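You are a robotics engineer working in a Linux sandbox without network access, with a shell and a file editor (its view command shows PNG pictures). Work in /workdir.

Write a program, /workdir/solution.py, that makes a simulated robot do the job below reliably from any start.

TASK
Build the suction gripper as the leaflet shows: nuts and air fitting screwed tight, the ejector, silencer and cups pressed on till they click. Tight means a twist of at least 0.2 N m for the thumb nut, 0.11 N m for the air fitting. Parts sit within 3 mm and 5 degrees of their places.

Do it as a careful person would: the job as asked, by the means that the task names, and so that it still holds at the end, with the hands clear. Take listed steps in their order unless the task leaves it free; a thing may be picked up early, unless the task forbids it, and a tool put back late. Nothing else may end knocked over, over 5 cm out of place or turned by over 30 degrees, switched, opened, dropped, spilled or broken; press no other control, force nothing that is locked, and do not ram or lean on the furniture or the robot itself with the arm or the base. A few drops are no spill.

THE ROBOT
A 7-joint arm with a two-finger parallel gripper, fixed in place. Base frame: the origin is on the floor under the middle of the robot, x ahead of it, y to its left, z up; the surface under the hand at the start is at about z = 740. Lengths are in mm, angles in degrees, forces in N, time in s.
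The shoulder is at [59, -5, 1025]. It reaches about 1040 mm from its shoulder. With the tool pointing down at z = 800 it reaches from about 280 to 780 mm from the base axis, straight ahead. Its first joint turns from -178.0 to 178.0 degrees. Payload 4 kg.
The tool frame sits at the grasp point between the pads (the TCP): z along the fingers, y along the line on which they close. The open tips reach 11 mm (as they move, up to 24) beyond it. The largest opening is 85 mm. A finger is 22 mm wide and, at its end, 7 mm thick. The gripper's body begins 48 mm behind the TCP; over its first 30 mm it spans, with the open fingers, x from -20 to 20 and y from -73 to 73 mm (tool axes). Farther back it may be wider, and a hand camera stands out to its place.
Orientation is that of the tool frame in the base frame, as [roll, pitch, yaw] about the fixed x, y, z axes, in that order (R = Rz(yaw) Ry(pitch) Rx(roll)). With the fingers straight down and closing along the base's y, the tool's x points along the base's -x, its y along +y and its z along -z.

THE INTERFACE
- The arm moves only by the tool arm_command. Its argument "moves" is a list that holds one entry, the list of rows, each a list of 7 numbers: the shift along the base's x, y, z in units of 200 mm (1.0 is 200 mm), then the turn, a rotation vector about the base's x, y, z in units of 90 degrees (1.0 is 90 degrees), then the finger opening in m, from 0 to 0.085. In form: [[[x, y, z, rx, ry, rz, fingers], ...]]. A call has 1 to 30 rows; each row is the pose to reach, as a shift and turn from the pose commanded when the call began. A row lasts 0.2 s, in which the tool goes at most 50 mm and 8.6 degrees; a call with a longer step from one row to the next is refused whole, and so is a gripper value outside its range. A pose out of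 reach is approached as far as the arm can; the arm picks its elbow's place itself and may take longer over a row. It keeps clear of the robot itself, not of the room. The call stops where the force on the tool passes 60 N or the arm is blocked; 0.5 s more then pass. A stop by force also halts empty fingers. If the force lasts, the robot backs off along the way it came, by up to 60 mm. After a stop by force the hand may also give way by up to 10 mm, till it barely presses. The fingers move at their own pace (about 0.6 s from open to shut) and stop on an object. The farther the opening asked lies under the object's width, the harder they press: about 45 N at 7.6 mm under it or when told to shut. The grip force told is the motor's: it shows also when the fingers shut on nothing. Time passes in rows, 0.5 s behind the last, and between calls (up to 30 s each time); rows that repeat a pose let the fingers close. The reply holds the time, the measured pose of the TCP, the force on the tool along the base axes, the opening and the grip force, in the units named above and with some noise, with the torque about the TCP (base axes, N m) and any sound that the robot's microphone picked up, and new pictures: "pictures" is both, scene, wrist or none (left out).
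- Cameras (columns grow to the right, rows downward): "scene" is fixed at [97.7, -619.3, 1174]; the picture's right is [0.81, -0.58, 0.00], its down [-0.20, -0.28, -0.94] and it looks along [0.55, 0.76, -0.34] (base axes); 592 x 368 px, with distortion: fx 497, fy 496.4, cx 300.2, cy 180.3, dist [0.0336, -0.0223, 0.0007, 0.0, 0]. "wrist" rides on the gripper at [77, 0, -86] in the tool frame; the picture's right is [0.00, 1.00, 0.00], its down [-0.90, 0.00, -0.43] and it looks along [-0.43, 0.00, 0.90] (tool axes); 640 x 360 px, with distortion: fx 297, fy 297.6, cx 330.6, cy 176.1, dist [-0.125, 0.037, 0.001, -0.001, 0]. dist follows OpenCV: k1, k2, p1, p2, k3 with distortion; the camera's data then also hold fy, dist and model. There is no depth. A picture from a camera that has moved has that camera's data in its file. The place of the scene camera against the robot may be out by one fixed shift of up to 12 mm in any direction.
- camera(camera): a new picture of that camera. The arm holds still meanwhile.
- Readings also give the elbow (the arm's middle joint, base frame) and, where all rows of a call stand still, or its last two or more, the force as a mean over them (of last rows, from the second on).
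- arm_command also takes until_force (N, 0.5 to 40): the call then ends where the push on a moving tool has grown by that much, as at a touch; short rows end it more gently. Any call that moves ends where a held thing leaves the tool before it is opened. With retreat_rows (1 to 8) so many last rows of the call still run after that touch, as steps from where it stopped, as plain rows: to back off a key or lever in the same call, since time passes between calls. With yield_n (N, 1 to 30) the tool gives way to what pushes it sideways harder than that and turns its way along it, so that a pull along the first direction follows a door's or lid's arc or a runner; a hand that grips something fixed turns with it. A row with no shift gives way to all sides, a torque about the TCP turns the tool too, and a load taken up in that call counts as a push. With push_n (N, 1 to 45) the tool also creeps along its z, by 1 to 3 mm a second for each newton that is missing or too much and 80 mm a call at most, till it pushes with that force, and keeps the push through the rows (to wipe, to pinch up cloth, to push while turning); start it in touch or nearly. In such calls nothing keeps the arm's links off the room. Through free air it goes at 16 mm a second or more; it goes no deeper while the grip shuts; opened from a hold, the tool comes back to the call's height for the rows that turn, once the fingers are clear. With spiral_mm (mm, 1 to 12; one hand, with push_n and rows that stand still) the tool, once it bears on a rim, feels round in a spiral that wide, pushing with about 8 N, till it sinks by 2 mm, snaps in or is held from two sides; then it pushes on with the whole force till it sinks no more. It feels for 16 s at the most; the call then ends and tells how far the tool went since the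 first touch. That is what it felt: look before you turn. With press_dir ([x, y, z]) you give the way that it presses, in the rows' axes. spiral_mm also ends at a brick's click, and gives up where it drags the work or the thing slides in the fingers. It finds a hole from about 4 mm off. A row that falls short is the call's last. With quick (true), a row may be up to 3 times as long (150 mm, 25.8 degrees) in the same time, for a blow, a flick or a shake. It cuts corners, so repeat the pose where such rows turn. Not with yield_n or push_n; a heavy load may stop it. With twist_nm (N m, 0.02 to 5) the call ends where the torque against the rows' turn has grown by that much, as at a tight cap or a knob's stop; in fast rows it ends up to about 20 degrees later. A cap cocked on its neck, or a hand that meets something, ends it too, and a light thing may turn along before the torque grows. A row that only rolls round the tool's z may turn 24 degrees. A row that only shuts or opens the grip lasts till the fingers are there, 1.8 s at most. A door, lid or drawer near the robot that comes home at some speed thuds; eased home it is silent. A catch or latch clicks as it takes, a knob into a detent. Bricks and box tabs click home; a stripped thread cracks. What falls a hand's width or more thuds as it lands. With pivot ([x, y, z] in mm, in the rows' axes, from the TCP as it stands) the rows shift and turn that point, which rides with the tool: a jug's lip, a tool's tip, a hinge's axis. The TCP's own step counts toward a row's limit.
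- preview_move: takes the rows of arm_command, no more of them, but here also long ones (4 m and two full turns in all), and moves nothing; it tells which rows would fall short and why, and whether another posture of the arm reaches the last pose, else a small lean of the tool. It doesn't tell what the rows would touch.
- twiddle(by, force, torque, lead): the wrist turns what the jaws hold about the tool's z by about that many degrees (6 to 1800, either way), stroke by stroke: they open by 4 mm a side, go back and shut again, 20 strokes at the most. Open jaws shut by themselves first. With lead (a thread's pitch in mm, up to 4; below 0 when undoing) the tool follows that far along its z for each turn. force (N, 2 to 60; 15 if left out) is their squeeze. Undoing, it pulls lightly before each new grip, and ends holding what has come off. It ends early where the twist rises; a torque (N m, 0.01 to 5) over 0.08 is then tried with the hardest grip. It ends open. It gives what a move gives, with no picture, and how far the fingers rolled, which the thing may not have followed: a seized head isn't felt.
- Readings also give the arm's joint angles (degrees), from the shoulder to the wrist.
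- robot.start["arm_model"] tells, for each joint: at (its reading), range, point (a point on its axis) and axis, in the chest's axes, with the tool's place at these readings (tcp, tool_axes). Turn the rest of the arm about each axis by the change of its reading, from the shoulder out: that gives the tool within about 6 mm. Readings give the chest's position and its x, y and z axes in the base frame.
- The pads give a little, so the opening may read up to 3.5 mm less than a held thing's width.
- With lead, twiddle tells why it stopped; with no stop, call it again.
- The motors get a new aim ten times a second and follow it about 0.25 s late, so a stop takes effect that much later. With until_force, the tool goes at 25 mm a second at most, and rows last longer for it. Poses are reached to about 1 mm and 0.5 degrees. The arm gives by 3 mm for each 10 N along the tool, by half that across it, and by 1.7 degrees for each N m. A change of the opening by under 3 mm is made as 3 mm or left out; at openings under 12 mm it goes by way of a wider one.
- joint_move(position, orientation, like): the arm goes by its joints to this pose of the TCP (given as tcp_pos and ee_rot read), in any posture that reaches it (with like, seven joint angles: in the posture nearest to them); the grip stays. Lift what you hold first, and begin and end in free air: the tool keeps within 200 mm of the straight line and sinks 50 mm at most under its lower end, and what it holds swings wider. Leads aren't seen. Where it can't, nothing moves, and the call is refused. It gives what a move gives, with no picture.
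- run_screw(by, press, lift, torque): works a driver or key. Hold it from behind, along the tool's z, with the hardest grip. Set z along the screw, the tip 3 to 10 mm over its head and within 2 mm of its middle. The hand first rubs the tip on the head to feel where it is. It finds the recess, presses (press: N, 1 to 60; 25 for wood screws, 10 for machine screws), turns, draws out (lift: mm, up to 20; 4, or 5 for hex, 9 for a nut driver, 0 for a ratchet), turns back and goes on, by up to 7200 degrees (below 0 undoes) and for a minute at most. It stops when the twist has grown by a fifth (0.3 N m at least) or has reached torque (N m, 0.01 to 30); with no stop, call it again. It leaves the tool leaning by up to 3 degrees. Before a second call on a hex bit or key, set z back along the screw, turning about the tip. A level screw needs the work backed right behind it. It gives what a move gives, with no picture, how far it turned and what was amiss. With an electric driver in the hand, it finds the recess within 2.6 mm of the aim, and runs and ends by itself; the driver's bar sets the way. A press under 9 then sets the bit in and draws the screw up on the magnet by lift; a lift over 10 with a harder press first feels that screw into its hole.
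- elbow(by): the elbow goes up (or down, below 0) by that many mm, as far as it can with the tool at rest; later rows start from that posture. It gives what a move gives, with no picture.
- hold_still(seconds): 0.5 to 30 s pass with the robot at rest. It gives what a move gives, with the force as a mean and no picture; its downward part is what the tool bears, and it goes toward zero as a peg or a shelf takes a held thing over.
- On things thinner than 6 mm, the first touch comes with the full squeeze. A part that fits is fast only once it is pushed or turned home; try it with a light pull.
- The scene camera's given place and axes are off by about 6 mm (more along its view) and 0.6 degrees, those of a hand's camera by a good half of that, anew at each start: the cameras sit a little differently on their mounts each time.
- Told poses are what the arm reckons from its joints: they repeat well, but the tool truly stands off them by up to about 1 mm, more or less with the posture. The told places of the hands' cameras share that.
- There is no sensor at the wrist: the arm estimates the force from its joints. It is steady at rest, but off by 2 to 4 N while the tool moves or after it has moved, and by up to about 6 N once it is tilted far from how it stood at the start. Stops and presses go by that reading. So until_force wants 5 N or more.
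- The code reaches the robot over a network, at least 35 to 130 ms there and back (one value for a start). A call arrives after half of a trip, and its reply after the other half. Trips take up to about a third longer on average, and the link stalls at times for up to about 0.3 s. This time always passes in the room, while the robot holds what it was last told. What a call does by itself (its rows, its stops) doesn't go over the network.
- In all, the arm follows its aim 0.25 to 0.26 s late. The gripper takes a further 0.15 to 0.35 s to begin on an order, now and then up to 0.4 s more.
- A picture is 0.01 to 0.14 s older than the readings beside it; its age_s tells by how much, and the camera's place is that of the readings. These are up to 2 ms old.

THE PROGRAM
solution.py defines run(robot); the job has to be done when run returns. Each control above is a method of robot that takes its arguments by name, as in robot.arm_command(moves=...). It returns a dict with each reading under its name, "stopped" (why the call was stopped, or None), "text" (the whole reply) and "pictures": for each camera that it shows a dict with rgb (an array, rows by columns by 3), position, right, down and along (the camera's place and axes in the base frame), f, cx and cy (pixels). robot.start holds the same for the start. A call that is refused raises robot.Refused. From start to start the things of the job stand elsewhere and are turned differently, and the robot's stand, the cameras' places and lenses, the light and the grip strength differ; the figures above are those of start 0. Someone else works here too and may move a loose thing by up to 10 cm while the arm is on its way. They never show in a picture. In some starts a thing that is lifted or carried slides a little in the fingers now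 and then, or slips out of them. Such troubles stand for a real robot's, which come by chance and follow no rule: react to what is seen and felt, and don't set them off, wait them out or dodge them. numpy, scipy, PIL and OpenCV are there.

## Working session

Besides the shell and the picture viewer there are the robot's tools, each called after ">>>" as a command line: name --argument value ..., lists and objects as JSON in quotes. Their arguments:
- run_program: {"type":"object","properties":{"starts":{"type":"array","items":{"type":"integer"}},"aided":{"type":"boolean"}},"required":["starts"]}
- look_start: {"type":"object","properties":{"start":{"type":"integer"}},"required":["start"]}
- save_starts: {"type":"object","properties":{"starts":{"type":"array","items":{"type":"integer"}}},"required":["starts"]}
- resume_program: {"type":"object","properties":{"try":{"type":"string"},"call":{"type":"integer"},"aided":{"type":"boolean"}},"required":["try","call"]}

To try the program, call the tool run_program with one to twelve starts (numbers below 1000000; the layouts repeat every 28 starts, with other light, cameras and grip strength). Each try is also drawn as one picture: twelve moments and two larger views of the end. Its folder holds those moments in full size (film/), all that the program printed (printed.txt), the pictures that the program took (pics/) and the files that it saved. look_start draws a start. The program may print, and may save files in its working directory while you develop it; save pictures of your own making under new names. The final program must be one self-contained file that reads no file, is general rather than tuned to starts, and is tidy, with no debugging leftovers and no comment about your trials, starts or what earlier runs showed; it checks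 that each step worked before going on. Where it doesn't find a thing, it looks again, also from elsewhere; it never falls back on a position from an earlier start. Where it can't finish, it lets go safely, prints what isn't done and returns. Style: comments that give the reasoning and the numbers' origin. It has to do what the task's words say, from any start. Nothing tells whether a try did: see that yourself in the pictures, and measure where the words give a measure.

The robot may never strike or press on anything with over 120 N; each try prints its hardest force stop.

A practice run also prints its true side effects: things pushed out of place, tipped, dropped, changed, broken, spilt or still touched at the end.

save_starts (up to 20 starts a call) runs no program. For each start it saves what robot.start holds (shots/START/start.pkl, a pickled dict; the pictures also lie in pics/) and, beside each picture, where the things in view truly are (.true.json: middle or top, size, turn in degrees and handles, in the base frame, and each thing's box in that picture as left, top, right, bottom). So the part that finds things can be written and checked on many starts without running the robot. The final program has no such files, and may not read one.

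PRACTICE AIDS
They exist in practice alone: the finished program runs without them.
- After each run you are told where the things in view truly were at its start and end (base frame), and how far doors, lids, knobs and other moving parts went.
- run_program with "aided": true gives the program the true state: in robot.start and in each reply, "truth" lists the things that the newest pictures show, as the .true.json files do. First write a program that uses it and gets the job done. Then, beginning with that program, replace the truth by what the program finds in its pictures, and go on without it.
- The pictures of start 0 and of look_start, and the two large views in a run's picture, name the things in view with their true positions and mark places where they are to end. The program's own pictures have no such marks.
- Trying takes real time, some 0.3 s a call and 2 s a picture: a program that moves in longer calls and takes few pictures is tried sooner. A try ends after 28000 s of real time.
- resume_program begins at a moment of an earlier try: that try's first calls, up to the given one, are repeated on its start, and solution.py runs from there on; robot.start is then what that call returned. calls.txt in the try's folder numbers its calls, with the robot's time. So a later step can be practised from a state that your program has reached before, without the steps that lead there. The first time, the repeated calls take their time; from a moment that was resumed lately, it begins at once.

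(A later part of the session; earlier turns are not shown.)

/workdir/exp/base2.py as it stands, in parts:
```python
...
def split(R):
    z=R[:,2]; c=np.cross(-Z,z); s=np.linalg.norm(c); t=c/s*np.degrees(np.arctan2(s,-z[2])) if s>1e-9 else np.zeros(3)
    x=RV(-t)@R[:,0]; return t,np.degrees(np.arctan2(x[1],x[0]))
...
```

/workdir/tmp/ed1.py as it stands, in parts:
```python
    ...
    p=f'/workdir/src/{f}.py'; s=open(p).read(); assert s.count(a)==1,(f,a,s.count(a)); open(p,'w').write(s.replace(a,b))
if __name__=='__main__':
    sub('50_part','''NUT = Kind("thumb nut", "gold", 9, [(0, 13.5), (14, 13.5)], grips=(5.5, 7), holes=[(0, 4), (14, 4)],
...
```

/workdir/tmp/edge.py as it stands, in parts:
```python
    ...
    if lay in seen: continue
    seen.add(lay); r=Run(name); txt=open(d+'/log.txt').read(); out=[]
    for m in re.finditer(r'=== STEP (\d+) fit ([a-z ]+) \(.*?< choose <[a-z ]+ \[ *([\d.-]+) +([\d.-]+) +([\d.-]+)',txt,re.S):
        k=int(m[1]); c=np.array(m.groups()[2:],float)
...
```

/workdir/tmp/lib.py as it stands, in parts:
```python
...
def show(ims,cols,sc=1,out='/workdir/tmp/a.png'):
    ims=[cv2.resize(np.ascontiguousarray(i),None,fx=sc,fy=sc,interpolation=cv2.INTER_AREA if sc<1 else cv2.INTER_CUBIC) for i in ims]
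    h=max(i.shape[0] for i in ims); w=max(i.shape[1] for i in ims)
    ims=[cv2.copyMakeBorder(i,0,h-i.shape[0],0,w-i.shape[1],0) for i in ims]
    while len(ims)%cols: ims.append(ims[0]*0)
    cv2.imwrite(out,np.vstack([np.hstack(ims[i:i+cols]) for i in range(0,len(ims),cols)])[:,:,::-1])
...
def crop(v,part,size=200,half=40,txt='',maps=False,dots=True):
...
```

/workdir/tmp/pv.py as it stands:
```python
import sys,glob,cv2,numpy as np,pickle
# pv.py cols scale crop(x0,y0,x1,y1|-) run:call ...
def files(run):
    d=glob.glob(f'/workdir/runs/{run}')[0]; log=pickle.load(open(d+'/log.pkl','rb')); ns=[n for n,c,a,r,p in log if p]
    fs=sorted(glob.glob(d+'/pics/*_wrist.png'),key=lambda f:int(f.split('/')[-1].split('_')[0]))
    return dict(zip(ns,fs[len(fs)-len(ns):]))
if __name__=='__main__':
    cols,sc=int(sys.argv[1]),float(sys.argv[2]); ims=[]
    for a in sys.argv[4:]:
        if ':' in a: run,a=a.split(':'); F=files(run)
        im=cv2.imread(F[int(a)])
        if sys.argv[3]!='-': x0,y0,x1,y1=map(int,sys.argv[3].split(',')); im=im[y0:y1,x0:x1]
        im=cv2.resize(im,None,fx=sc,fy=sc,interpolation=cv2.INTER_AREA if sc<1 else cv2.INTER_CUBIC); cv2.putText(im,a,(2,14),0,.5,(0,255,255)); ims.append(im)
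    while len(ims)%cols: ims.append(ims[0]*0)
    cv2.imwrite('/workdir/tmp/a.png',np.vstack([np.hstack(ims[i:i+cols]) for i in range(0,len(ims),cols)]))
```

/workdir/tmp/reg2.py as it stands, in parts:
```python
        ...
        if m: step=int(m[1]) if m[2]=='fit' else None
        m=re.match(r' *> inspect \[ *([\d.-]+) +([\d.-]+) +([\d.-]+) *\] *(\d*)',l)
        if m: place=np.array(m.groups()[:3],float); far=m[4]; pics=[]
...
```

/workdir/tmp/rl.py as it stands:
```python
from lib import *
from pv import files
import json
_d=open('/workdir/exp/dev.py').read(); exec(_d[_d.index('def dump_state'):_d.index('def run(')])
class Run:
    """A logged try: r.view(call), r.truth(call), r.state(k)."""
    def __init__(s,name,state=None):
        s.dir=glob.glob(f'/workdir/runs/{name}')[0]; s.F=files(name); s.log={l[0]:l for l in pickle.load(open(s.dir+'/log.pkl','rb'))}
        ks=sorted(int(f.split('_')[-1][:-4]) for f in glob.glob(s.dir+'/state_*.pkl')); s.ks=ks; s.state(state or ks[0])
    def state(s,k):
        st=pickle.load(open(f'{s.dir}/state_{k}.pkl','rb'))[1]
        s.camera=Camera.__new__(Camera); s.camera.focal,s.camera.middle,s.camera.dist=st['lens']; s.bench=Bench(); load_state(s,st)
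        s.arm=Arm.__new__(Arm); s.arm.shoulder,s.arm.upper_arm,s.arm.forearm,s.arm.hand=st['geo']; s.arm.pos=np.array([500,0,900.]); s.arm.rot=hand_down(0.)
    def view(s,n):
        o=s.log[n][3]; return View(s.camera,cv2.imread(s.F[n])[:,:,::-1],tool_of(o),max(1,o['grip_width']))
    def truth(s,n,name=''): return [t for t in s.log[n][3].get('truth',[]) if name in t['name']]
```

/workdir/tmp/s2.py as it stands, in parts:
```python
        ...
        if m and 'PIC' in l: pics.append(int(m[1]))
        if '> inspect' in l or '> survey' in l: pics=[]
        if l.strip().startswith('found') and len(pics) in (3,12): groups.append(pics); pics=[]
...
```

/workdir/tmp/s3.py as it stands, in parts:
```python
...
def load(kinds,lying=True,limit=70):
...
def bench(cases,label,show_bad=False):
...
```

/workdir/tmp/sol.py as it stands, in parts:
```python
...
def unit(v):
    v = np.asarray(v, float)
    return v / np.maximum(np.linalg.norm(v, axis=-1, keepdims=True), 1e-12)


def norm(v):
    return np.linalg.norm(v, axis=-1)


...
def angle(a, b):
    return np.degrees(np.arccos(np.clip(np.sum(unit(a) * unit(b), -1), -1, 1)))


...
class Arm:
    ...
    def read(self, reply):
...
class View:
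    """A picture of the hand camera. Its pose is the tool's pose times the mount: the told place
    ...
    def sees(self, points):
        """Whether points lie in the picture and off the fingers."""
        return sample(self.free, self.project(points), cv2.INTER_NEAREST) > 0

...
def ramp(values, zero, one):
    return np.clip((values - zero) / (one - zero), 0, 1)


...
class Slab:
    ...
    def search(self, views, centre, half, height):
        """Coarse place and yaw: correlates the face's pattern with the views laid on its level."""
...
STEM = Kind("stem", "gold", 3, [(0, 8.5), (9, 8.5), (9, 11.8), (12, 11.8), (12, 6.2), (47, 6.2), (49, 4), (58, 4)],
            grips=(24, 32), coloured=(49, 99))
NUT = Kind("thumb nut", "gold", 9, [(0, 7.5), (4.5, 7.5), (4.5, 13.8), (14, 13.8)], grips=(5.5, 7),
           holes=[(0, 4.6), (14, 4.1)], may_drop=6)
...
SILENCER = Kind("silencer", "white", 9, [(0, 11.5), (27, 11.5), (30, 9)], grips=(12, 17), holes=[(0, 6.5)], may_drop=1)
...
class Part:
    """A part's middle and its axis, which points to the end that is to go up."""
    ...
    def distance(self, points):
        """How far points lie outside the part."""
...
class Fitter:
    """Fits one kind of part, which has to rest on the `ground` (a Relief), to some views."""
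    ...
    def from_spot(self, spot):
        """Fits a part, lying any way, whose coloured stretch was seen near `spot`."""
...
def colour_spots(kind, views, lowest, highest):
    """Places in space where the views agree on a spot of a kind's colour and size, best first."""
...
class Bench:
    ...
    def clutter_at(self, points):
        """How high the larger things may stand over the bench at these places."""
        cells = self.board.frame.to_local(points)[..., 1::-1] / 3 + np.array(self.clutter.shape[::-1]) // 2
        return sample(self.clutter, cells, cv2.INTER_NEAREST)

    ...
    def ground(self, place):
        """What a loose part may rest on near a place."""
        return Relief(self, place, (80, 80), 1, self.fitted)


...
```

View /workdir/tmp/a.png

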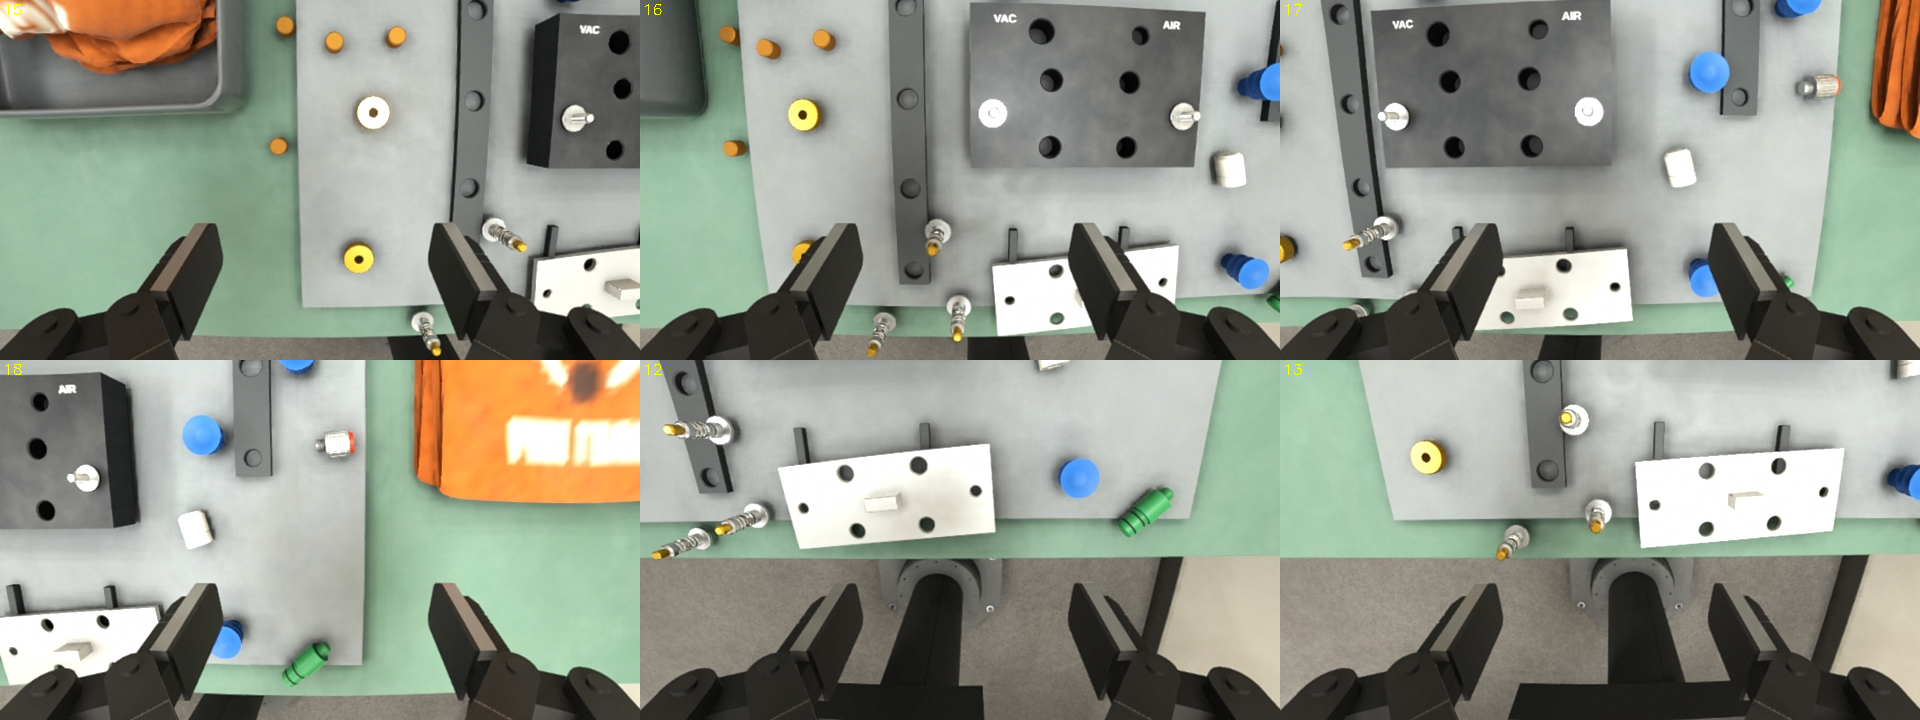

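```bash
cd /workdir/tmp && cat > miss.py <<'E'
from rl import *
import sys
for name in sys.argv[1:]:
    r=Run(name,1)
    txt=open(r.dir+'/log.txt').read()
    import re
    calls=[int(c) for c in re.findall(r'#(\d+) ',txt[txt.index('> survey'):txt.index('found ')]) if int(c) in r.F]
    V=[r.view(n) for n in calls]; b=r.bench
    print(name,calls,len(b.loose))
    for kind in (SILENCER,NUT,STEM):
        tried=[]
        for spot in colour_spots(kind,V,b.level+2,b.level+100):
            if any(norm(spot-o)<kind.spot+4 for o in tried) or b.clutter_at(spot)>95: continue
            tried.append(spot)
            near=sorted([v for v in V if v.sees(spot)],key=lambda v:norm(v.eye.origin-spot))
            p=Fitter(kind,near[:4],b.ground(spot)).from_spot(spot)
            if p.score>0.05: print(' ',kind.name,spot.round(),p.centre.round(),p.axis.round(2),round(p.score,3),len(near))
E
python3 miss.py 025_start207 025_start208 022_start148; grep -m1 '^found' ../runs/025_start208/log.txt | grep -o '<stem[^>]*>';  grep -m1 '^found' ../runs/022_start148/log.txt | grep -o '<stem[^>]*>'
```

```text
025_start207 [11, 12, 13, 14, 15, 16, 17, 18, 19, 20, 21, 22] 15
  silencer [634.  58. 791.] [637.  60. 806.] [0.29 0.06 0.95] 0.079 4
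  silencer [822.  78. 761.] [821.  83. 752.] [ 0.13 -0.99  0.01] 0.111 3
  silencer [ 880. -310.  758.] [ 879. -309.  759.] [0.49 0.05 0.87] 0.108 2
  silencer [634. -99. 792.] [637. -97. 806.] [ 0.28 -0.02  0.96] 0.062 4
  silencer [836. -54. 762.] [837. -57. 759.] [-0.38  0.31  0.87] 0.083 3
  silencer [828. -45. 780.] [839. -45. 752.] [ 0.15 -0.99 -0.  ] 0.052 3
  silencer [ 854. -164.  762.] [ 856. -168.  752.] [-0.16  0.99  0.02] 0.059 3
  silencer [ 587. -174.  770.] [ 587. -175.  762.] [ 0.97  0.26 -0.02] 0.138 4
  silencer [ 577. -175.  762.] [ 587. -175.  763.] [0.97 0.24 0.04] 0.138 8
  silencer [ 819. -201.  834.] [ 860. -195.  752.] [-0.15  0.99  0.  ] 0.07 2
  silencer [468.  84. 819.] [445.  89. 760.] [-0.68  0.05 -0.73] 0.058 4
  silencer [455.  88. 776.] [446.  90. 760.] [ 0.79 -0.28  0.54] 0.068 4
  silencer [756. 253. 777.] [760. 258. 768.] [-0.12 -0.27  0.95] 0.155 2
  silencer [531. 101. 767.] [528.  99. 766.] [0.12 0.96 0.26] 0.057 6
  thumb nut [502. 237. 749.] [503. 236. 757.] [0. 0. 1.] 0.327 4
  stem [452.  90. 803.] [452.  88. 780.] [0. 0. 1.] 0.488 4
  stem [425. 166. 792.] [426. 166. 770.] [0. 0. 1.] 0.456 5
  stem [529. 107. 804.] [529. 106. 780.] [0. 0. 1.] 0.49 6
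  stem [ 859. -108.  783.] [ 865. -107.  770.] [-0.46 -0.09  0.88] 0.213 3
  stem [502. 225. 756.] [506. 222. 781.] [ 0.06 -0.24  0.97] 0.074 4
  stem [502. 244. 752.] [505. 238. 780.] [-0.01 -0.04 -1.  ] 0.101 3
  stem [501. 231. 774.] [505. 239. 779.] [ 0.  0. -1.] 0.085 3
  stem [498. 227. 762.] [504. 237. 779.] [0. 0. 1.] 0.104 4
  stem [490. 240. 752.] [505. 227. 779.] [0. 0. 1.] 0.081 4
  stem [ 878. -278.  779.] [ 870. -278.  770.] [0. 0. 1.] 0.104 2
  stem [761. 256. 803.] [760. 255. 779.] [0. 0. 1.] 0.432 2
  stem [ 866. -192.  779.] [ 876. -201.  769.] [ 0.31 -0.26 -0.91] 0.091 3
  stem [ 864. -192.  771.] [ 857. -199.  770.] [-0.08 -0.06  1.  ] 0.147 3
  stem [629. 222. 750.] [634. 228. 780.] [-0.02 -0.09 -1.  ] 0.146 3
  stem [636. 224. 768.] [634. 228. 780.] [-0.01 -0.09 -1.  ] 0.146 3
025_start208 [12, 13, 14, 15, 16, 17, 18, 19, 20, 21, 22, 23] 16
  silencer [311. -11. 756.] [310. -10. 752.] [ 0.52 -0.85  0.04] 0.348 4
  silencer [745. 176. 748.] [743. 172. 752.] [ 0.15 -0.99 -0.  ] 0.084 4
  silencer [536. 208. 790.] [537. 210. 806.] [0.27 0.11 0.96] 0.114 4
  silencer [ 67.   4. 742.] [ 99.   6. 755.] [ 0.  0. -1.] 0.084 2
  silencer [534.  53. 792.] [537.  51. 806.] [ 0.24 -0.09  0.97] 0.111 4
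  silencer [419.  53. 771.] [417.  49. 775.] [-1.   -0.01  0.03] 0.056 6
  silencer [425. 157. 832.] [420. 165. 779.] [ 0.01  0.95 -0.32] 0.057 2
  silencer [353. 406. 778.] [342. 412. 760.] [ 0.54 -0.12  0.83] 0.069 3
  thumb nut [667. 302. 756.] [663. 308. 757.] [0. 0. 1.] 0.435 3
  thumb nut [571. 361. 754.] [570. 364. 757.] [0. 0. 1.] 0.237 4
  thumb nut [573. 373. 744.] [570. 364. 757.] [0. 0. 1.] 0.237 4
  thumb nut [575. 374. 760.] [570. 364. 757.] [0. 0. 1.] 0.247 4
  stem [347. 410. 805.] [346. 410. 779.] [0. 0. 1.] 0.379 3
  stem [531.   4. 804.] [531.   4. 779.] [0. 0. 1.] 0.389 4
  stem [665. 302. 751.] [660. 298. 779.] [ 0.11  0.07 -0.99] 0.098 3
  stem [493. 520. 748.] [499. 498. 749.] [-0.17  0.97 -0.16] 0.126 3
  stem [671. 314. 762.] [663. 305. 780.] [-0.17 -0.13  0.98] 0.171 3
  stem [655. 292. 784.] [662. 294. 780.] [-0.04 -0.27  0.96] 0.111 3
  stem [656. 317. 759.] [663. 305. 780.] [-0.17 -0.14  0.98] 0.172 3
  stem [668. 320. 759.] [663. 305. 780.] [-0.17 -0.13  0.98] 0.171 3
  stem [566. 356. 757.] [569. 350. 780.] [ 0.05 -0.27  0.96] 0.101 4
  stem [569. 360. 748.] [569. 361. 780.] [-0.   -0.23  0.97] 0.101 5
  stem [579. 368. 763.] [569. 366. 779.] [0. 0. 1.] 0.096 4
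  stem [577. 359. 756.] [569. 350. 780.] [ 0.05 -0.26  0.96] 0.1 4
  stem [336. 308. 747.] [341. 309. 770.] [0.4  0.03 0.91] 0.087 5
  stem [567. 384. 742.] [569. 366. 779.] [0. 0. 1.] 0.096 4
  stem [765. 116. 783.] [777. 117. 767.] [ 0.45  0.22 -0.87] 0.238 3
022_start148 [12, 13, 14, 15, 16, 17, 18, 19, 20, 21, 22, 23] 16
  silencer [769.  37. 760.] [765.  38. 751.] [0.19 0.98 0.01] 0.143 3
  silencer [839. 419. 760.] [841. 420. 751.] [-0.21 -0.98  0.01] 0.179 2
  silencer [678. 132. 791.] [680. 130. 805.] [ 0.03 -0.26  0.96] 0.051 3
  silencer [524. 131. 793.] [522. 131. 804.] [ 0.07 -0.06 -1.  ] 0.07 4
  silencer [471. 266. 767.] [473. 267. 775.] [-0.01 -1.   -0.02] 0.055 6
  silencer [420. 265. 757.] [423. 268. 775.] [-0.05 -1.   -0.02] 0.059 4
  silencer [467. 114. 767.] [469. 113. 775.] [ 0.03  1.   -0.03] 0.059 6
  silencer [547. 275. 766.] [547. 274. 761.] [ 0.19 -0.98  0.  ] 0.32 4
  silencer [826. 335. 749.] [825. 337. 752.] [-0.23 -0.97  0.03] 0.058 3
  silencer [165. 247. 742.] [186. 244. 759.] [-0.59  0.13  0.8 ] 0.086 2
  silencer [863.  12. 742.] [857.  15. 757.] [-0.38 -0.41 -0.83] 0.116 2
  silencer [745.  53. 832.] [772.  72. 751.] [-0.21 -0.98 -0.  ] 0.079 2
  silencer [477. 218. 833.] [471. 230. 779.] [ 0.  0. -1.] 0.058 2
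  silencer [703. 291. 820.] [713. 295. 765.] [0. 0. 1.] 0.085 3
  silencer [386. 389. 761.] [381. 388. 756.] [0.85 0.36 0.39] 0.073 5
  silencer [563. 463. 775.] [558. 465. 765.] [0. 0. 1.] 0.104 3
  silencer [712. 294. 764.] [713. 295. 765.] [0. 0. 1.] 0.084 3
  thumb nut [663. 495. 742.] [662. 490. 757.] [0. 0. 1.] 0.494 4
  thumb nut [664. 492. 755.] [662. 490. 757.] [0. 0. 1.] 0.494 4
  thumb nut [595. 288. 754.] [594. 291. 757.] [0. 0. 1.] 0.389 4
  stem [386. 389. 796.] [385. 390. 769.] [0. 0. 1.] 0.497 4
  stem [713. 295. 802.] [713. 294. 779.] [0. 0. 1.] 0.43 3
  stem [814. 228. 784.] [839. 243. 749.] [-0.18 -0.97 -0.16] 0.173 3
  stem [662. 500. 764.] [660. 489. 780.] [-0.11 -0.19  0.98] 0.157 4
  stem [656. 484. 754.] [659. 480. 778.] [-0.11 -0.58  0.81] 0.112 4
  stem [656. 498. 760.] [660. 489. 780.] [-0.11 -0.19  0.98] 0.158 4
  stem [672. 495. 761.] [661. 487. 780.] [ 0.   -0.24  0.97] 0.158 4
  stem [672. 484. 755.] [661. 484. 773.] [-0.07 -0.56  0.83] 0.223 4
  stem [653. 493. 766.] [660. 489. 780.] [-0.1  -0.18  0.98] 0.157 4
  stem [559. 465. 803.] [558. 465. 779.] [0. 0. 1.] 0.456 2
  stem [603. 293. 755.] [596. 292. 780.] [0.2  0.11 0.97] 0.145 5
  stem [596. 301. 752.] [595. 290. 779.] [0. 0. 1.] 0.096 4
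  stem [481. 315. 763.] [460. 326. 764.] [ 0.82 -0.49 -0.29] 0.054 6
  stem [595. 280. 757.] [596. 291. 780.] [0.2  0.11 0.97] 0.144 4
  stem [587. 300. 758.] [592. 290. 779.] [ 0.  0. -1.] 0.118 4
  stem [587. 289. 770.] [593. 291. 779.] [0.01 0.06 1.  ] 0.119 4
  stem [776.  64. 781.] [779.  86. 749.] [ 0.09 -0.98 -0.16] 0.104 3
  stem [706. 393. 763.] [709. 392. 779.] [0. 0. 1.] 0.058 3
  stem [776.  61. 769.] [771.  73. 769.] [0. 0. 1.] 0.089 3
  stem [793. 145. 779.] [785. 142. 769.] [-0.02 -0.06  1.  ] 0.125 3
  stem [794. 146. 769.] [785. 141. 769.] [0. 0. 1.] 0.103 3
<stem [530.9   4.2 779.2] ax[  0   0 100] s0.39>
<stem [346.1 410.2 779.3] ax[  0   0 100] s0.38>
<stem [498.5 497.6 749.2] ax[-17  97 -16] s0.13>
<stem [385.2 390.1 768.7] ax[  0   0 100] s0.50>
<stem [558.5 464.6 778.6] ax[  0   0 100] s0.46>
<stem [712.5 294.4 778.7] ax[  0   0 100] s0.43>
```

```bash
cd /workdir && cat src/90_build.py
```

```text
# ---------------------------------------------------------------- building the gripper

HANDLE = 12.0        # the width of the plate's handle


def next_tap(taps):
    """Where to try next for a part that bore on its seat's rim at these offsets from the mouth.
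    The seat is likely within 1.2 mm of where it was seen, not within 0.7 mm of a spot that was
    tried, and on the side where the part sank deepest into the chamfer."""
    spots = level_grid((0, 0), (3.3, 3.3), 0.3, 0).reshape(-1, 3)
    gaps, heights = norm((spots[:, None] - taps)[..., :2]), taps[:, 2]
    return spots[np.argmin(0.35 * norm(spots) ** 2 + 3 * np.exp(-(gaps / 0.7) ** 2).sum(1)
                           - 1.5 * np.minimum(gaps, 3) @ (heights - heights.mean()))]


class Builder(Fetcher):
    """Works through the leaflet. After any mishap it empties the hand, looks the work over and goes
    on with the first step that is not done."""

    def __init__(self, robot):
        super().__init__(robot)
        self.troubled = self.checked = self.plate_lost = False
        self.pulls = 0
        self.tries = defaultdict(int)        # by purpose: how often each pose of the hand was tried

    def pick(self, purpose, costs):
        """The index of the cheapest pose. Each one gets dearer with use, so a new try differs."""
        index = np.argmin(np.minimum(costs, 300) + 3 * self.tries[purpose])
        self.tries[purpose] += np.arange(len(costs)) == index
        return index

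    def next_step(self):
        """The method to call next and its arguments, or None when the work is done and checked."""
        bench = self.bench
        if bench.clutter is None:
            return self.take_stock,
        if self.troubled:
            return self.clear_up,
        seat = next((seat for seat in SEATS if seat not in bench.mounted), None)
        if seat is None:
            return None if self.checked else (self.audit,)
        if seat.kind not in (FILTER, STEM):
            if not bench.clamped:
                return self.fit_plate,
            if self.pulls < 3 and self.stretch(bench.manifold.frame, SEATS) > 0.98:
                return self.draw_near,
        return self.fit, seat

    def build(self):
        for _ in range(70):                  # a job without mishaps takes 20 steps
            step = self.next_step()
            if step is None:
                return
            self.checked = False
            try:
                step[0](*step[1:])
            except Mishap as mishap:
                print(f"Mishap: {mishap}")
                self.troubled = self.bench.clutter is not None
        raise Unfinished("there were too many mishaps")

    def clear_up(self):
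        """Empties the hand and finds out how things stand after a mishap."""
        bench = self.bench
        place = self.recover()
        if self.plate_lost:
            self.find_plate()
            off = norm(bench.plate.frame.origin - bench.plate_home().origin)
            bench.clamped = off < 2.5 and angle(bench.plate.frame.axes[:, 2], UP) < 1.5
            self.plate_lost = False
        self.audit()
        self.inspect(place, 330)
        self.troubled = False

    def audit(self):
        """Looks the work over from three sides and corrects the record of what is fitted."""
        bench = self.bench
        for distance in (250, 340, 420):
            views = self.look_round(bench.manifold.at((0, 0), 15), distance)
            if bench.find_manifold(views) or bench.search_manifold(views):
                break
        else:
            raise Unfinished("the manifold is no longer found")
        record, found = list(bench.mounted), bench.find_parts(views, bench.manifold.frame.origin, 0.5 * distance)
        for index, seat in reversed(list(enumerate(SEATS))):
            if (any(later.place == seat.place and later in bench.mounted for later in SEATS[index + 1:])
                    or seat.kind in (FILTER, STEM) and bench.over_manifold(bench.plate.frame.origin)):
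                continue                     # hidden under a later part or the plate
            mouth = bench.manifold.at(seat.place, seat.mouth)
            seen = np.nan_to_num([seat.part(bench.manifold).showing(view) for view in views])
            there = seen.max() > 0.15 and all(part.distance(mouth) > 4 for part in found if part.kind is seat.kind)
            if seat in bench.mounted and not there:
                bench.mounted.remove(seat)
            elif seat.kind is FILTER and seat not in bench.mounted and there and np.median(seen) > 0.15:
                bench.mounted.append(seat)   # it slipped out right over its bore
        if bench.mounted != record:
            bench.follow_manifold()
            bench.find_parts(views, bench.manifold.frame.origin, 0.5 * distance)
        self.checked = True

    def stretch(self, manifold, seats):
        """How straight the arm has to be to hold an upright hand over these seats."""
        places = manifold.to_base([[*seat.place, seat.mouth + 45] for seat in seats])
        return self.arm.posture(places, hand_down(np.zeros(len(places))))[0].max()

    # ------------------------------------------------------------ the small parts

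    def fit(self, seat):
        """Fetches a part, fits it, and checks in a picture that it stayed in its seat."""
        bench = self.bench
        # What is only set into its bore can be set in by a leaning hand, which reaches 80 mm farther.
        far = seat.kind in (FILTER, STEM) and self.stretch(bench.manifold.frame, [seat]) > 0.98
        # From above, a nut looks much the same with its collar up, but then its thread does not take. So
        # after two misses it is laid on its side, where the collar shows well.
        self.fetch(seat.kind, 15.0 if far else 0.0, seat.kind is NUT and np.sum(self.tries[seat]) % 3 == 2)
        clicks = self.arm.clicks
        mouth, rot = self.hover(seat)
        # Push fits have little play, but a firmer touch lets their chamfers guide them.
        self.enter(mouth, rot, seat.entry, 12 if seat.clicks else 6, seat.bottoms)
        if seat.thread:
            self.screw(seat, mouth)
        if seat.clicks:
            self.press(seat, mouth, clicks)
        self.release(max(self.grasp.opening, self.arm.opening), 45, rest=2, picture=True)
        bench.mounted.append(seat)
        bench.follow_manifold()
        part, view = bench.fitted[-1], self.view()
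        # A filter that is stuck in the mouth of its bore shows 20 mm higher.
        stuck = seat.kind is FILTER and Part(FILTER, part.centre + 20 * UP, UP).showing(view) > 0.7
        if stuck or not part.showing(view) > 0.25:
            self.audit()

    def hover(self, seat):
        """Carries the held part over its seat and looks where that is now. Returns the hand's pose
        at which the part is at the seat's mouth."""
        arm, bench, foot = self.arm, self.bench, self.held.at(0)
        rot = turns_that_align(self.held.axis, UP, heading(np.arange(0, 360, 15)))
        pos = bench.manifold.at(seat.place, seat.home if seat.bottoms else seat.mouth - seat.entry[1]) - rot @ foot
        room = Room(arm, bench, pos[0])
        cramped = 99 + np.minimum(room.reach_cost(pos, rot), 99)     # still better than out of reach
        cost = np.minimum(room.cost(pos, rot, self.grasp.width, self.grasp.opening), cramped)
        rot = rot[self.pick(seat, cost + 0.004 * norm(turn_vector(rot @ arm.rot.T)))]
        self.carry(bench.manifold.at(seat.place, seat.mouth + 10) - rot @ foot, rot, rest=3, picture=True)
        # Little of the manifold shows from here, so the touch has the last word.
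        if not bench.find_manifold([self.view()], [arm.tool.to_base(self.load)], least=0.4):
            raise Mishap("the manifold is not where it was")
        return bench.manifold.at(seat.place, seat.mouth) - rot @ foot, rot

    def enter(self, mouth, rot, entry, force=6, bottoms=True):
        """Lowers what is held at one spot after another round a pose, until it gets as deep under
        it as `entry` says. What `bottoms` there is sent deeper, so that its stop is felt."""
        arm, aim, taps, clicks = self.arm, mouth, [], self.arm.clicks
        for _ in range(18):
            arm.line([*aim[:2], arm.aim.origin[2]], rot)
            arm.line(aim - (entry[1] + 2 if bottoms else entry[1] - 0.5) * UP, rot, step=1.3, rest=2, until_force=force)
            self.check_grip()
            if arm.clicks > clicks:          # a push fit may go home at a touch
                return
            depth = mouth[2] - arm.pos[2]
            if arm.fell_short or depth < -4 or (bottoms and depth > entry[1]):
                break
            if depth > entry[0]:
                return
            taps.append(arm.pos - mouth)
            aim = mouth + next_tap(np.array(taps))
            arm.line([*arm.aim.origin[:2], max(mouth[2], arm.pos[2]) + 3], step=6)
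        raise Mishap("the part does not find its seat")

    def screw(self, seat, mouth):
        """Turns the part until the twist rises. It is home only if that takes about the turns that
        the thread is long. The hand drifts during the strokes, so it is set back between calls."""
        arm = self.arm
        pitch, tight = seat.thread
        start, turned, stalls = arm.aim.origin, 0.0, 0
        needed = 360 * (seat.mouth - seat.home - 2) / pitch
        self.held, self.load = None, np.zeros((0, 3))
        while turned < 1.5 * needed + 900 and stalls < 3:
            # The arm's reading of the twist scatters by 0.05 N m, so it asks for well over what is
            # tight; for less only where the thread must have ended and the pads slip.
            arm.call("twiddle", by=750, torque=tight + (0.12 if turned < needed + 500 else 0.05), lead=pitch)
            arm.opening, reason = arm.width, arm.stopped or ""
            turned += arm.reply.get("fingers rolled", 0)
            if "torque asked" in reason and turned > 0.7 * needed:
                return
            stalls += bool(reason) or arm.reply.get("fingers rolled", 0) < 30
            arm.line([*start[:2], max(start[2] - pitch * turned / 360, mouth[2] - seat.mouth + seat.home)])
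        if "torque asked" in reason:         # cocked on its thread: take it off again
            arm.call("twiddle", by=-min(turned + 360, 1800), lead=-pitch)
            arm.opening = 0.0
        raise Mishap("the thread does not take")

    def press(self, seat, mouth, clicks):
        """Pushes ever harder until the part clicks. Beyond 34 N it would slide in the fingers."""
        arm = self.arm
        for force in (14, 18, 22, 26, 30, 34):
            if arm.clicks == clicks:
                arm.shift(0, rest=10, push_n=force)
                self.check_grip()
        arm.shift(0, rest=6, push_n=2)
        home = abs(mouth[2] - arm.pos[2] - (seat.mouth - seat.home)) < 3
        if arm.clicks == clicks and (arm.shift(4 * UP, step=0.7, rest=2, until_force=6) or not home):
            raise Mishap("the part does not click")

    # ------------------------------------------------------------ the plate

    def find_plate(self):
        """Looks at the plate from close by, and searches ever wider if it is not where it was."""
        bench, plate = self.bench, self.bench.plate
        heights = bench.level + np.array([20, 60, 100])       # on the board, on the manifold, on the stems
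        for search in ["nearby", *SEARCHES, None]:
            views = [self.look(plate.frame.origin, (side, -48, 200)) for side in (-76, 76)]
            before = plate.frame
            if plate.fit(views, (5, 5, 5, 10, 10, 5), (7, 5, 3, 2, 1.2)) > 0.6:
                return
            plate.frame = before
            if search == "nearby":
                plate.locate(self.look_round(before.origin, 380), before.origin, (240, 240), heights, PLATE_DOUBT)
            elif search:
                plate.locate(self.survey(*search), bench.board.frame.origin, (360, 480), heights, PLATE_DOUBT)
        raise Unfinished("the plate was not found")

    def grip_handle(self):
        """Takes the handle by its long sides. The hand may slant along it, where the arm's reach or
        the room needs that at the plate or over the manifold."""
        arm, bench = self.arm, self.bench
        slants = np.repeat([0, -10, 10, -20, 20], 2)
        holds = hand_down(np.resize([0.0, 180.0], len(slants)), 0.0) @ turn(np.outer(slants, [0, 1, 0]))
        grips = np.outer(4 + 11 * np.abs(holds[:, 0, 2]), UP) - tip_reach(HANDLE) * holds[:, :, 2]

        def costs(frame):
            room = Room(arm, bench, frame.origin, leave_out=(bench.plate,))
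            return room.cost(frame.to_base(grips), frame.axes @ holds, HANDLE, HANDLE + 12)

        plate, home = bench.plate.frame, bench.plate_home()
        there = np.minimum(np.minimum(*map(costs, home.both_ways())), 99)
        k = self.pick(bench.plate, costs(plate) + there + 0.2 * np.abs(slants))
        self.approach(Grasp(plate.to_base(grips[k]), plate.axes @ holds[k], HANDLE, HANDLE + 14, 0))
        self.shut()

    def fit_plate(self):
        """Carries the plate by its handle onto the stems."""
        arm, bench, plate = self.arm, self.bench, self.bench.plate
        self.find_plate()
        self.grip_handle()
        taken_at, held = arm.aim, arm.tool.to_local_frame(plate.frame)
        faces = np.vstack([level_grid((0, 0), plate.half, 4, height).reshape(-1, 3) for height in (0, -6)])
        self.load, plate.frame = held.to_base(faces), Frame(np.zeros(3), np.eye(3))      # off the map
        try:
            arm.shift(15 * UP, step=6)
            self.lay_plate(held)
        except Mishap:
            if arm.width > 3:                # still in the hand: back to where it lay
                with suppress(Mishap):
                    arm.line([*arm.aim.origin[:2], max(arm.pos[2], bench.manifold.frame.origin[2] + 100)], step=5)
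                    self.go(taken_at.origin + 25 * UP, taken_at.axes)
                    arm.line(taken_at.origin, step=2.5, until_force=7)
            plate.frame, self.plate_lost = arm.tool.to_base_frame(held), True
            raise
        bench.clamped = True
        bench.follow_manifold()
        self.release(HANDLE + 12, 60)

    def lay_plate(self, held):
        """Brings the plate over the stems' tips, looks at it and the manifold in one picture, and
        lowers it until it lies on the stems' flanges."""
        arm, bench = self.arm, self.bench
        manifold, in_hand = bench.manifold, new_plate()

        def hand_poses(height):
            axes = np.array([way.axes for way in manifold.frame.both_ways()]) @ held.axes.T
            return manifold.at(PLATE_PLACE, height) - axes @ held.origin, axes

        pos, rot = hand_poses(64)            # its underside is then 10 mm over the tips
        way = Room(arm, bench, pos[0]).reach_cost(pos, rot).argmin()
        self.carry(pos[way], rot[way], rest=3, picture=True)
        view = self.view()
        in_hand.frame = arm.tool.to_base_frame(held)
        if (in_hand.fit([view], (3, 3, 0.3, 1, 1, 2)) < 0.45
                or not bench.find_manifold([view], in_hand.bodies(), least=0.4)):
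            raise Mishap("the plate or the manifold is not where it should be")
        # One picture tells the plate's place and yaw in the hand well, but not its tilt.
        held = arm.tool.to_local_frame(Frame(in_hand.frame.origin, yawed(in_hand.frame.yaw)))
        pos, rot = hand_poses(PLATE_HOME[2])
        self.enter(pos[way] + 47 * UP, rot[way], (45, 50))     # 47 mm up, it is just over the tips

    def draw_near(self):
        """Screwing and pressing need an upright hand. Where that does not reach all seats, the manifold
        is drawn nearer by the plate's handle, as little as will do and where there is room."""
        arm, bench = self.arm, self.bench
        self.pulls += 1
        before = bench.manifold.frame
        relief = Relief(bench, before.origin, (260, 260), 2, bench.loose, [bench.board])
        flat = np.abs(relief.heights - bench.board.frame.origin[2]) < 1.5
        space = 2 * cv2.distanceTransform(flat.astype(np.uint8), cv2.DIST_L2, 5)
        base = level_grid((0, 0), bench.manifold.half + 1, 8, 0).reshape(-1, 3)

        def cost(step):
            gaps = np.hstack([space[relief.cells(before.nudged(share * step).to_base(base))] for share in (0.6, 1)])
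            stretch = self.stretch(before.nudged(step), SEATS)
            return (norm(step) / 10 + 15 * ramp(gaps.min(), 12, 0) + 0.3 * np.sum(ramp(gaps, 25, 0) ** 2)
                    + 6 * ramp(stretch, 0.955, 0.978) + 400 * ramp(stretch, 0.978, 1.1))

        after = before.nudged(min((np.array([x, y, 0, 0, 0, yaw]) for x in range(-112, 1, 7) for y in range(-49, 50, 7)
                                   for yaw in range(-24, 25, 12)), key=cost))
        self.grip_handle()
        goal, held = after.to_base_frame(before.to_local_frame(arm.aim)), arm.tool.to_local_frame(before)
        arm.line(goal.origin, goal.axes, step=2.5, rest=2, until_force=25)
        after = arm.tool.to_base_frame(held)
        bench.manifold.frame = Frame([*after.origin[:2], before.origin[2]], yawed(after.yaw))
        bench.follow_manifold()
        self.release(HANDLE + 12, 60)
        self.audit()


def run(robot):
    builder = Builder(robot)
    try:
        builder.build()
        print("The suction gripper is built.")
    except Exception as trouble:             # whatever the cause, it reports, lets go and returns
        bench = builder.bench
        left = [seat.kind.name for seat in SEATS if seat not in bench.mounted] + ["plate"] * (not bench.clamped)
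        print(f"Not finished: {trouble}. Not fitted: {', '.join(left) or 'nothing'}.")
    finally:
        with suppress(Mishap):
            if builder.grasp:
                builder.recover()
            builder.go_home()
```

```bash
cd /workdir && python3 - <<'E'
import glob,re,collections
import numpy as np
res=collections.defaultdict(list); first=collections.defaultdict(list)
for d in sorted(glob.glob('runs/02[0-5]_start*')):
    try: t=open(d+'/log.txt').read()
    except: continue
    m=re.search(r'^found \d+s (.*?)\| gone',t,re.M)
    if m:
        for k,s in re.findall(r'<([a-z ]+) \[[^>]*? s([\d.]+)>',m.group(1)): first[k].append((float(s),d[5:]))
    for k,s in re.findall(r'> in_the_way <([a-z ]+) \[[^>]*? s([\d.]+)>',t): res[k].append((float(s),d[5:]))
for k in res:
    print(k,len(res[k]),'close',sorted(res[k])[:5],'med',np.median([s for s,_ in res[k]]))
    print('    survey',sorted(first[k])[:6],'med',np.median([s for s,_ in first[k]]))
E
```

```text
filter 315 close [(0.28, '020_start21'), (0.3, '020_start21'), (0.32, '020_start96'), (0.33, '020_start26'), (0.33, '020_start96')] med 0.52
    survey [(0.25, '020_start25'), (0.28, '020_start21'), (0.28, '020_start25'), (0.28, '020_start26'), (0.28, '020_start26'), (0.28, '020_start96')] med 0.46
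stem 320 close [(0.19, '025_start208'), (0.21, '020_start96'), (0.22, '021_start132'), (0.22, '022_start146'), (0.22, '024_start174')] med 0.51
    survey [(0.13, '024_start174'), (0.13, '025_start208'), (0.15, '021_start121'), (0.15, '022_start146'), (0.16, '024_start192'), (0.16, '025_start220')] med 0.47
thumb nut 219 close [(0.26, '022_start147'), (0.3, '022_start147'), (0.31, '020_start22'), (0.33, '022_start143'), (0.33, '022_start148')] med 0.45
    survey [(0.2, '020_start23'), (0.21, '021_start135'), (0.22, '021_start124'), (0.24, '021_start128'), (0.25, '025_start208'), (0.27, '020_start22')] med 0.41
air fitting 151 close [(0.28, '025_start208'), (0.28, '025_start223'), (0.31, '020_start96'), (0.33, '021_start124'), (0.35, '022_start143')] med 0.43
    survey [(0.25, '020_start96'), (0.25, '025_start209'), (0.25, '025_start220'), (0.26, '025_start208'), (0.29, '021_start117'), (0.29, '021_start138')] med 0.36
ejector 135 close [(0.26, '020_start26'), (0.27, '021_start127'), (0.27, '025_start220'), (0.28, '024_start174'), (0.28, '024_start190')] med 0.48
    survey [(0.34, '025_start218'), (0.36, '022_start140'), (0.36, '025_start208'), (0.37, '020_start96'), (0.38, '021_start138'), (0.38, '022_start141')] med 0.445
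silencer 138 close [(0.21, '022_start153'), (0.21, '025_start207'), (0.22, '025_start207'), (0.23, '020_start25'), (0.23, '021_start132')] med 0.34
    survey [(0.25, '020_start25'), (0.25, '022_start140'), (0.27, '021_start132'), (0.28, '021_start117'), (0.28, '022_start157'), (0.28, '024_start168')] med 0.36
cup 253 close [(0.46, '021_start117'), (0.46, '021_start127'), (0.48, '020_start21'), (0.48, '025_start207'), (0.49, '020_start23')] med 0.57
    survey [(0.27, '021_start127'), (0.28, '022_start146'), (0.33, '025_start199'), (0.35, '021_start138'), (0.35, '022_start143'), (0.35, '022_start143')] med 0.45
```

```bash
cd /workdir/tmp && cat > sild.py <<'E'
from rl import *
import re
data=[]
for d in sorted(glob.glob('/workdir/runs/02[0-5]_start*')):
    name=os.path.basename(d)
    try: txt=open(d+'/log.txt').read(); r=Run(name,1)
    except Exception as e: continue
    for m in re.finditer(r'> in_the_way <silencer \[([^\]]*)\] ax\[([^\]]*)\] s([\d.]+)>',txt):
        pre=txt[:m.start()]; pre=pre[pre.rindex('> inspect'):]
        calls=[int(c) for c in re.findall(r'#(\d+) ',pre) if int(c) in r.F]
        data.append((name,calls,np.array(m.group(1).split(),float),np.array(m.group(2).split(),float),float(m.group(3))))
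pickle.dump(data,open('sild.pkl','wb'))
data.sort(key=lambda d:d[-1]); ims=[]
for name,calls,c,a,s in data[:12]+data[-4:]:
    r=Run(name,1); p=Part(SILENCER,c,a)
    for n in calls[:3]:
        v=r.view(n); ims.append(crop(v,p,150,32,f'{name[4:]} {s}',dots=False))
    ims.append(crop(v,p,150,32,'',maps=True,dots=False))
show(ims,12)
print(len(data))
E
python3 sild.py
```

```text
138
```

View /workdir/tmp/a.png

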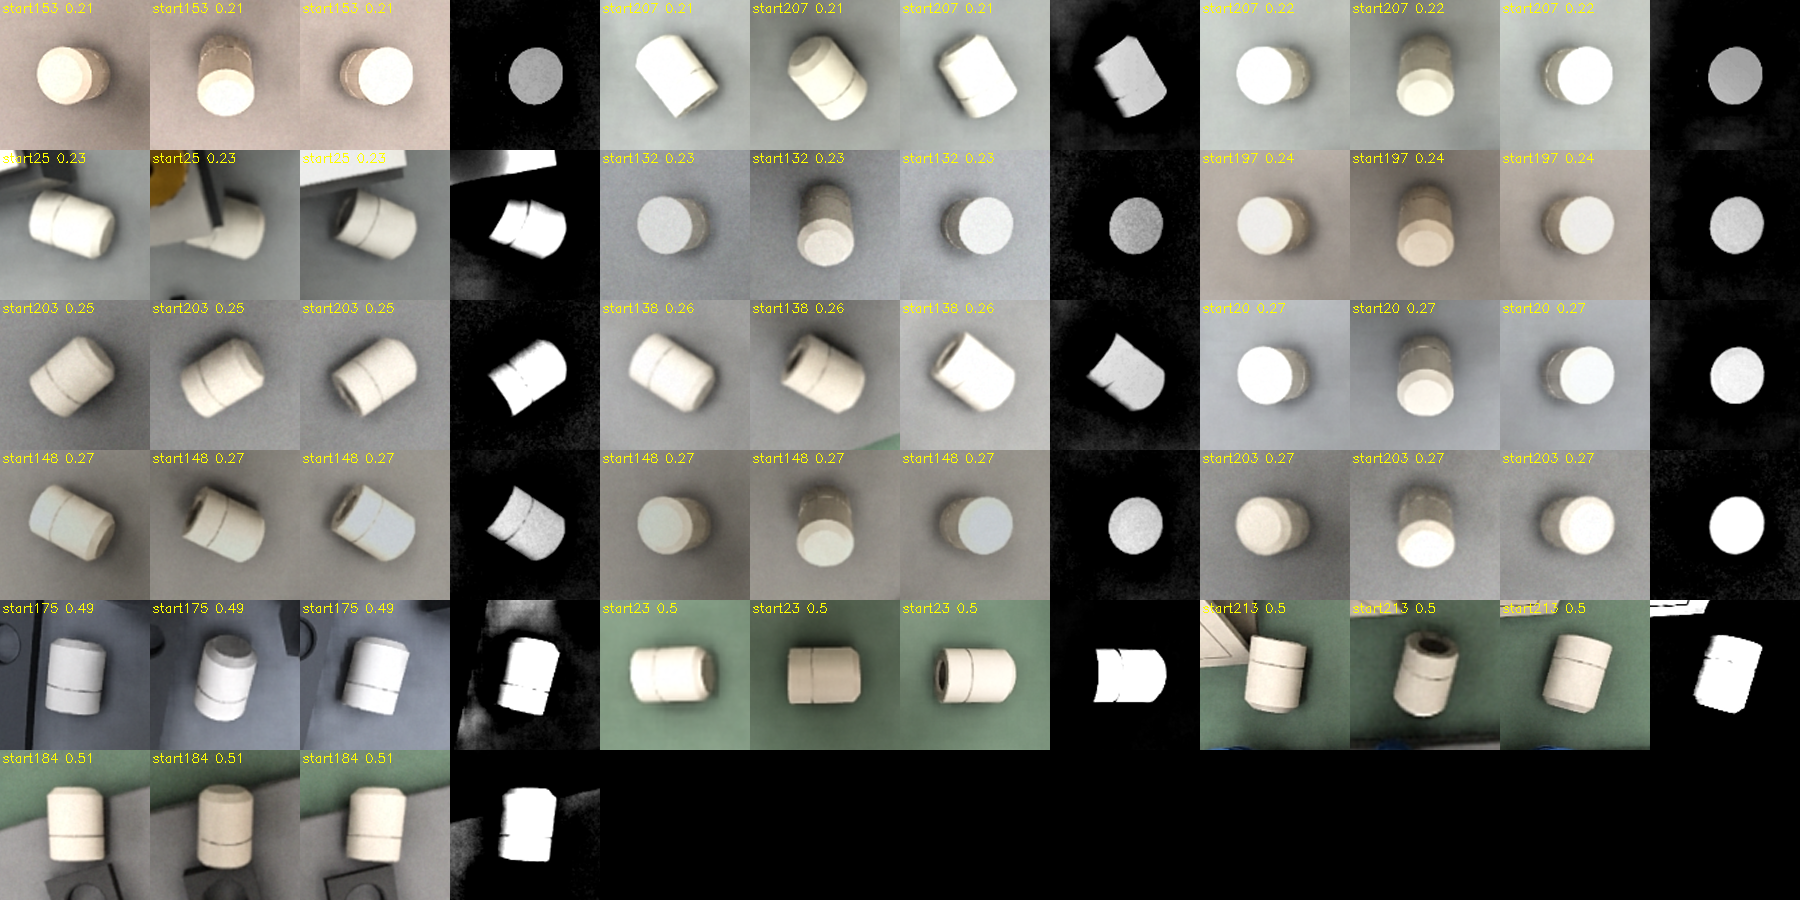

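```bash
cd /workdir/tmp && nproc && free -g | head -2 && cat > silb.py <<'E'
import os
os.environ['OMP_NUM_THREADS']=os.environ['OPENBLAS_NUM_THREADS']='1'
from rl import *
import sol,re,sys
from multiprocessing import Pool
cv2.setNumThreads(1)
base_colour=View.colour
def variant(name):
    def colour(self,cname):
        if cname!='white' or name=='0': return base_colour(self,cname)
        smooth = cv2.GaussianBlur(self.rgb.astype(np.float32), (0, 0), 0.6)
        r, g, b = cv2.split(np.log((smooth + 8) / self.camera.neutral))
        warmth, green = r - b, g - (r + b) / 2
        around = cv2.medianBlur(cv2.resize(self.grey, None, fx=0.25, fy=0.25).astype(np.uint8), 31)
        around=cv2.resize(around, self.grey.shape[::-1]).astype(np.float32)
        tint=ramp(np.hypot(warmth - 0.1, 3 * green), 0.5, 0.25)
        if name=='A': return ramp((self.grey+8)/(around+8),1.0,1.3)*tint
        if name=='B': return np.clip((self.grey-around)/np.clip(np.minimum(0.45*(around+8),0.7*(255-around)),25,None),0,1)*tint
        if name=='C': return np.clip((self.grey-around)/np.clip(np.minimum(0.3*(around+8),0.6*(255-around)),20,None),0,1)*tint
    View.colour=colour
def fits(r,V,centre,radius):
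    b=r.bench; out=[]; tried=[]
    for spot in colour_spots(SILENCER,V,b.level+2,b.level+100):
        if norm((spot-centre)[:2])>radius+30 or any(norm(spot-o)<13 for o in tried) or b.clutter_at(spot)>95: continue
        if any(p.distance(spot)<3 for p in b.fitted+[q for q in b.loose if q.kind is not SILENCER]): continue
        tried.append(spot)
        near=sorted([v for v in V if v.sees(spot)],key=lambda v:norm(v.eye.origin-spot))
        p=Fitter(SILENCER,near[:4],b.ground(spot)).from_spot(spot)
        if b.clutter_at(p.centre)<85 and not any(min(o.distance(p.centre),p.distance(o.centre))<3 for o in b.fitted+[q for q in b.loose if q.kind is not SILENCER]): out.append((p.centre,p.axis,p.score))
    return out
def job(a):
    var,kind,name,calls,c,ax=a; variant(var)
    r=Run(name,1)
    if kind=='close':
        txt=open(r.dir+'/log.txt').read(); pos=re.search(r'#%d '%calls[0],txt).start(); k=int(re.findall(r'=== STEP (\d+)',txt[:pos])[-1]); r.state(k)
    V=[r.view(n) for n in calls]
    return a,fits(r,V,c if kind=='close' else r.bench.board.frame.origin,72 if kind=='close' else 600)
if __name__=='__main__':
    data=pickle.load(open('sild.pkl','rb')); data.sort(key=lambda d:d[-1])
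    close=data[:24]+data[24::8]
    names=[]
    for d in close:
        if d[0] not in names: names.append(d[0])
    jobs=[]
    for var in sys.argv[1]:
        jobs+=[(var,'close',n,calls,c,a) for n,calls,c,a,s in close]
        for name in names[:14]:
            txt=open(f'/workdir/runs/{name}/log.txt').read(); F=files(name)
            calls=[int(c) for c in re.findall(r'#(\d+) ',txt[txt.index('> survey'):txt.index('found ')]) if int(c) in F]
            first=[d for d in pickle.load(open('sild.pkl','rb')) if d[0]==name][0]
            jobs.append((var,'survey',name,calls,first[2],first[3]))
    with Pool(int(sys.argv[2])) as P: res=P.map(job,jobs,1)
    pickle.dump(res,open(f'silb_{sys.argv[1]}.pkl','wb'))
    for var in sys.argv[1]:
        for kind in ('close','survey'):
            T=[];I=[];E=[]
            for a,f in res:
                if a[0]!=var or a[1]!=kind: continue
                t=[x for x in f if norm(x[0]-a[4])<15]; T.append(max([x[2] for x in t],default=0)); I+=[x[2] for x in f if norm(x[0]-a[4])>=15]
                if t: x=max(t,key=lambda x:x[2]); E.append((norm(x[0]-a[4]),angle(x[1],unit(a[5]))))
            print(var,kind,'true',np.sort(T)[:10].round(2),'med',np.median(T).round(2),'| illus',np.sort(I)[::-1][:6].round(2),'| err',np.sort(np.array(E)[:,0])[::-1][:3].round(1),np.sort(np.array(E)[:,1])[::-1][:3].round())
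E
time python3 silb.py 0ABC $(nproc)
```

```text
2
               total        used        free      shared  buff/cache   available
Mem:               3           0           3           0           0           3
0 close true [0.21 0.21 0.22 0.23 0.23 0.24 0.25 0.26 0.27 0.27] med 0.29 | illus [0.32 0.22 0.22 0.21 0.2  0.18] | err [0.1 0.1 0.1] [0. 0. 0.]
0 survey true [0.14 0.25 0.27 0.28 0.31 0.32 0.32 0.34 0.35 0.36] med 0.33 | illus [0.21 0.19 0.19 0.18 0.16 0.16] | err [4.7 3.8 3.4] [7. 4. 3.]
A close true [0.26 0.28 0.28 0.28 0.29 0.29 0.3  0.3  0.3  0.3 ] med 0.32 | illus [0.34 0.23 0.22 0.21 0.21 0.2 ] | err [0.3 0.3 0.3] [1. 1. 1.]
A survey true [0.27 0.27 0.29 0.34 0.35 0.36 0.36 0.36 0.38 0.38] med 0.36 | illus [0.21 0.21 0.2  0.18 0.17 0.17] | err [5.  3.6 3.3] [7. 3. 3.]
B close true [0.23 0.25 0.26 0.27 0.27 0.27 0.28 0.28 0.28 0.28] med 0.31 | illus [0.33 0.22 0.21 0.2  0.19 0.19] | err [2.  0.1 0.1] [176.   1.   1.]
B survey true [0.27 0.28 0.32 0.33 0.33 0.34 0.35 0.36 0.36 0.37] med 0.36 | illus [0.21 0.21 0.19 0.19 0.18 0.17] | err [4.7 3.7 3.4] [7. 4. 3.]
C close true [0.26 0.28 0.28 0.28 0.28 0.29 0.3  0.3  0.3  0.31] med 0.32 | illus [0.34 0.27 0.22 0.21 0.21 0.2 ] | err [2.  0.3 0.3] [175.   1.   1.]
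C survey true [0.28 0.29 0.34 0.34 0.35 0.36 0.36 0.36 0.38 0.4 ] med 0.36 | illus [0.21 0.21 0.2  0.18 0.17 0.17] | err [5.  3.6 3.4] [7. 4. 3.]
real	9m24.688s
user	18m30.548s
sys	0m2.053s
```

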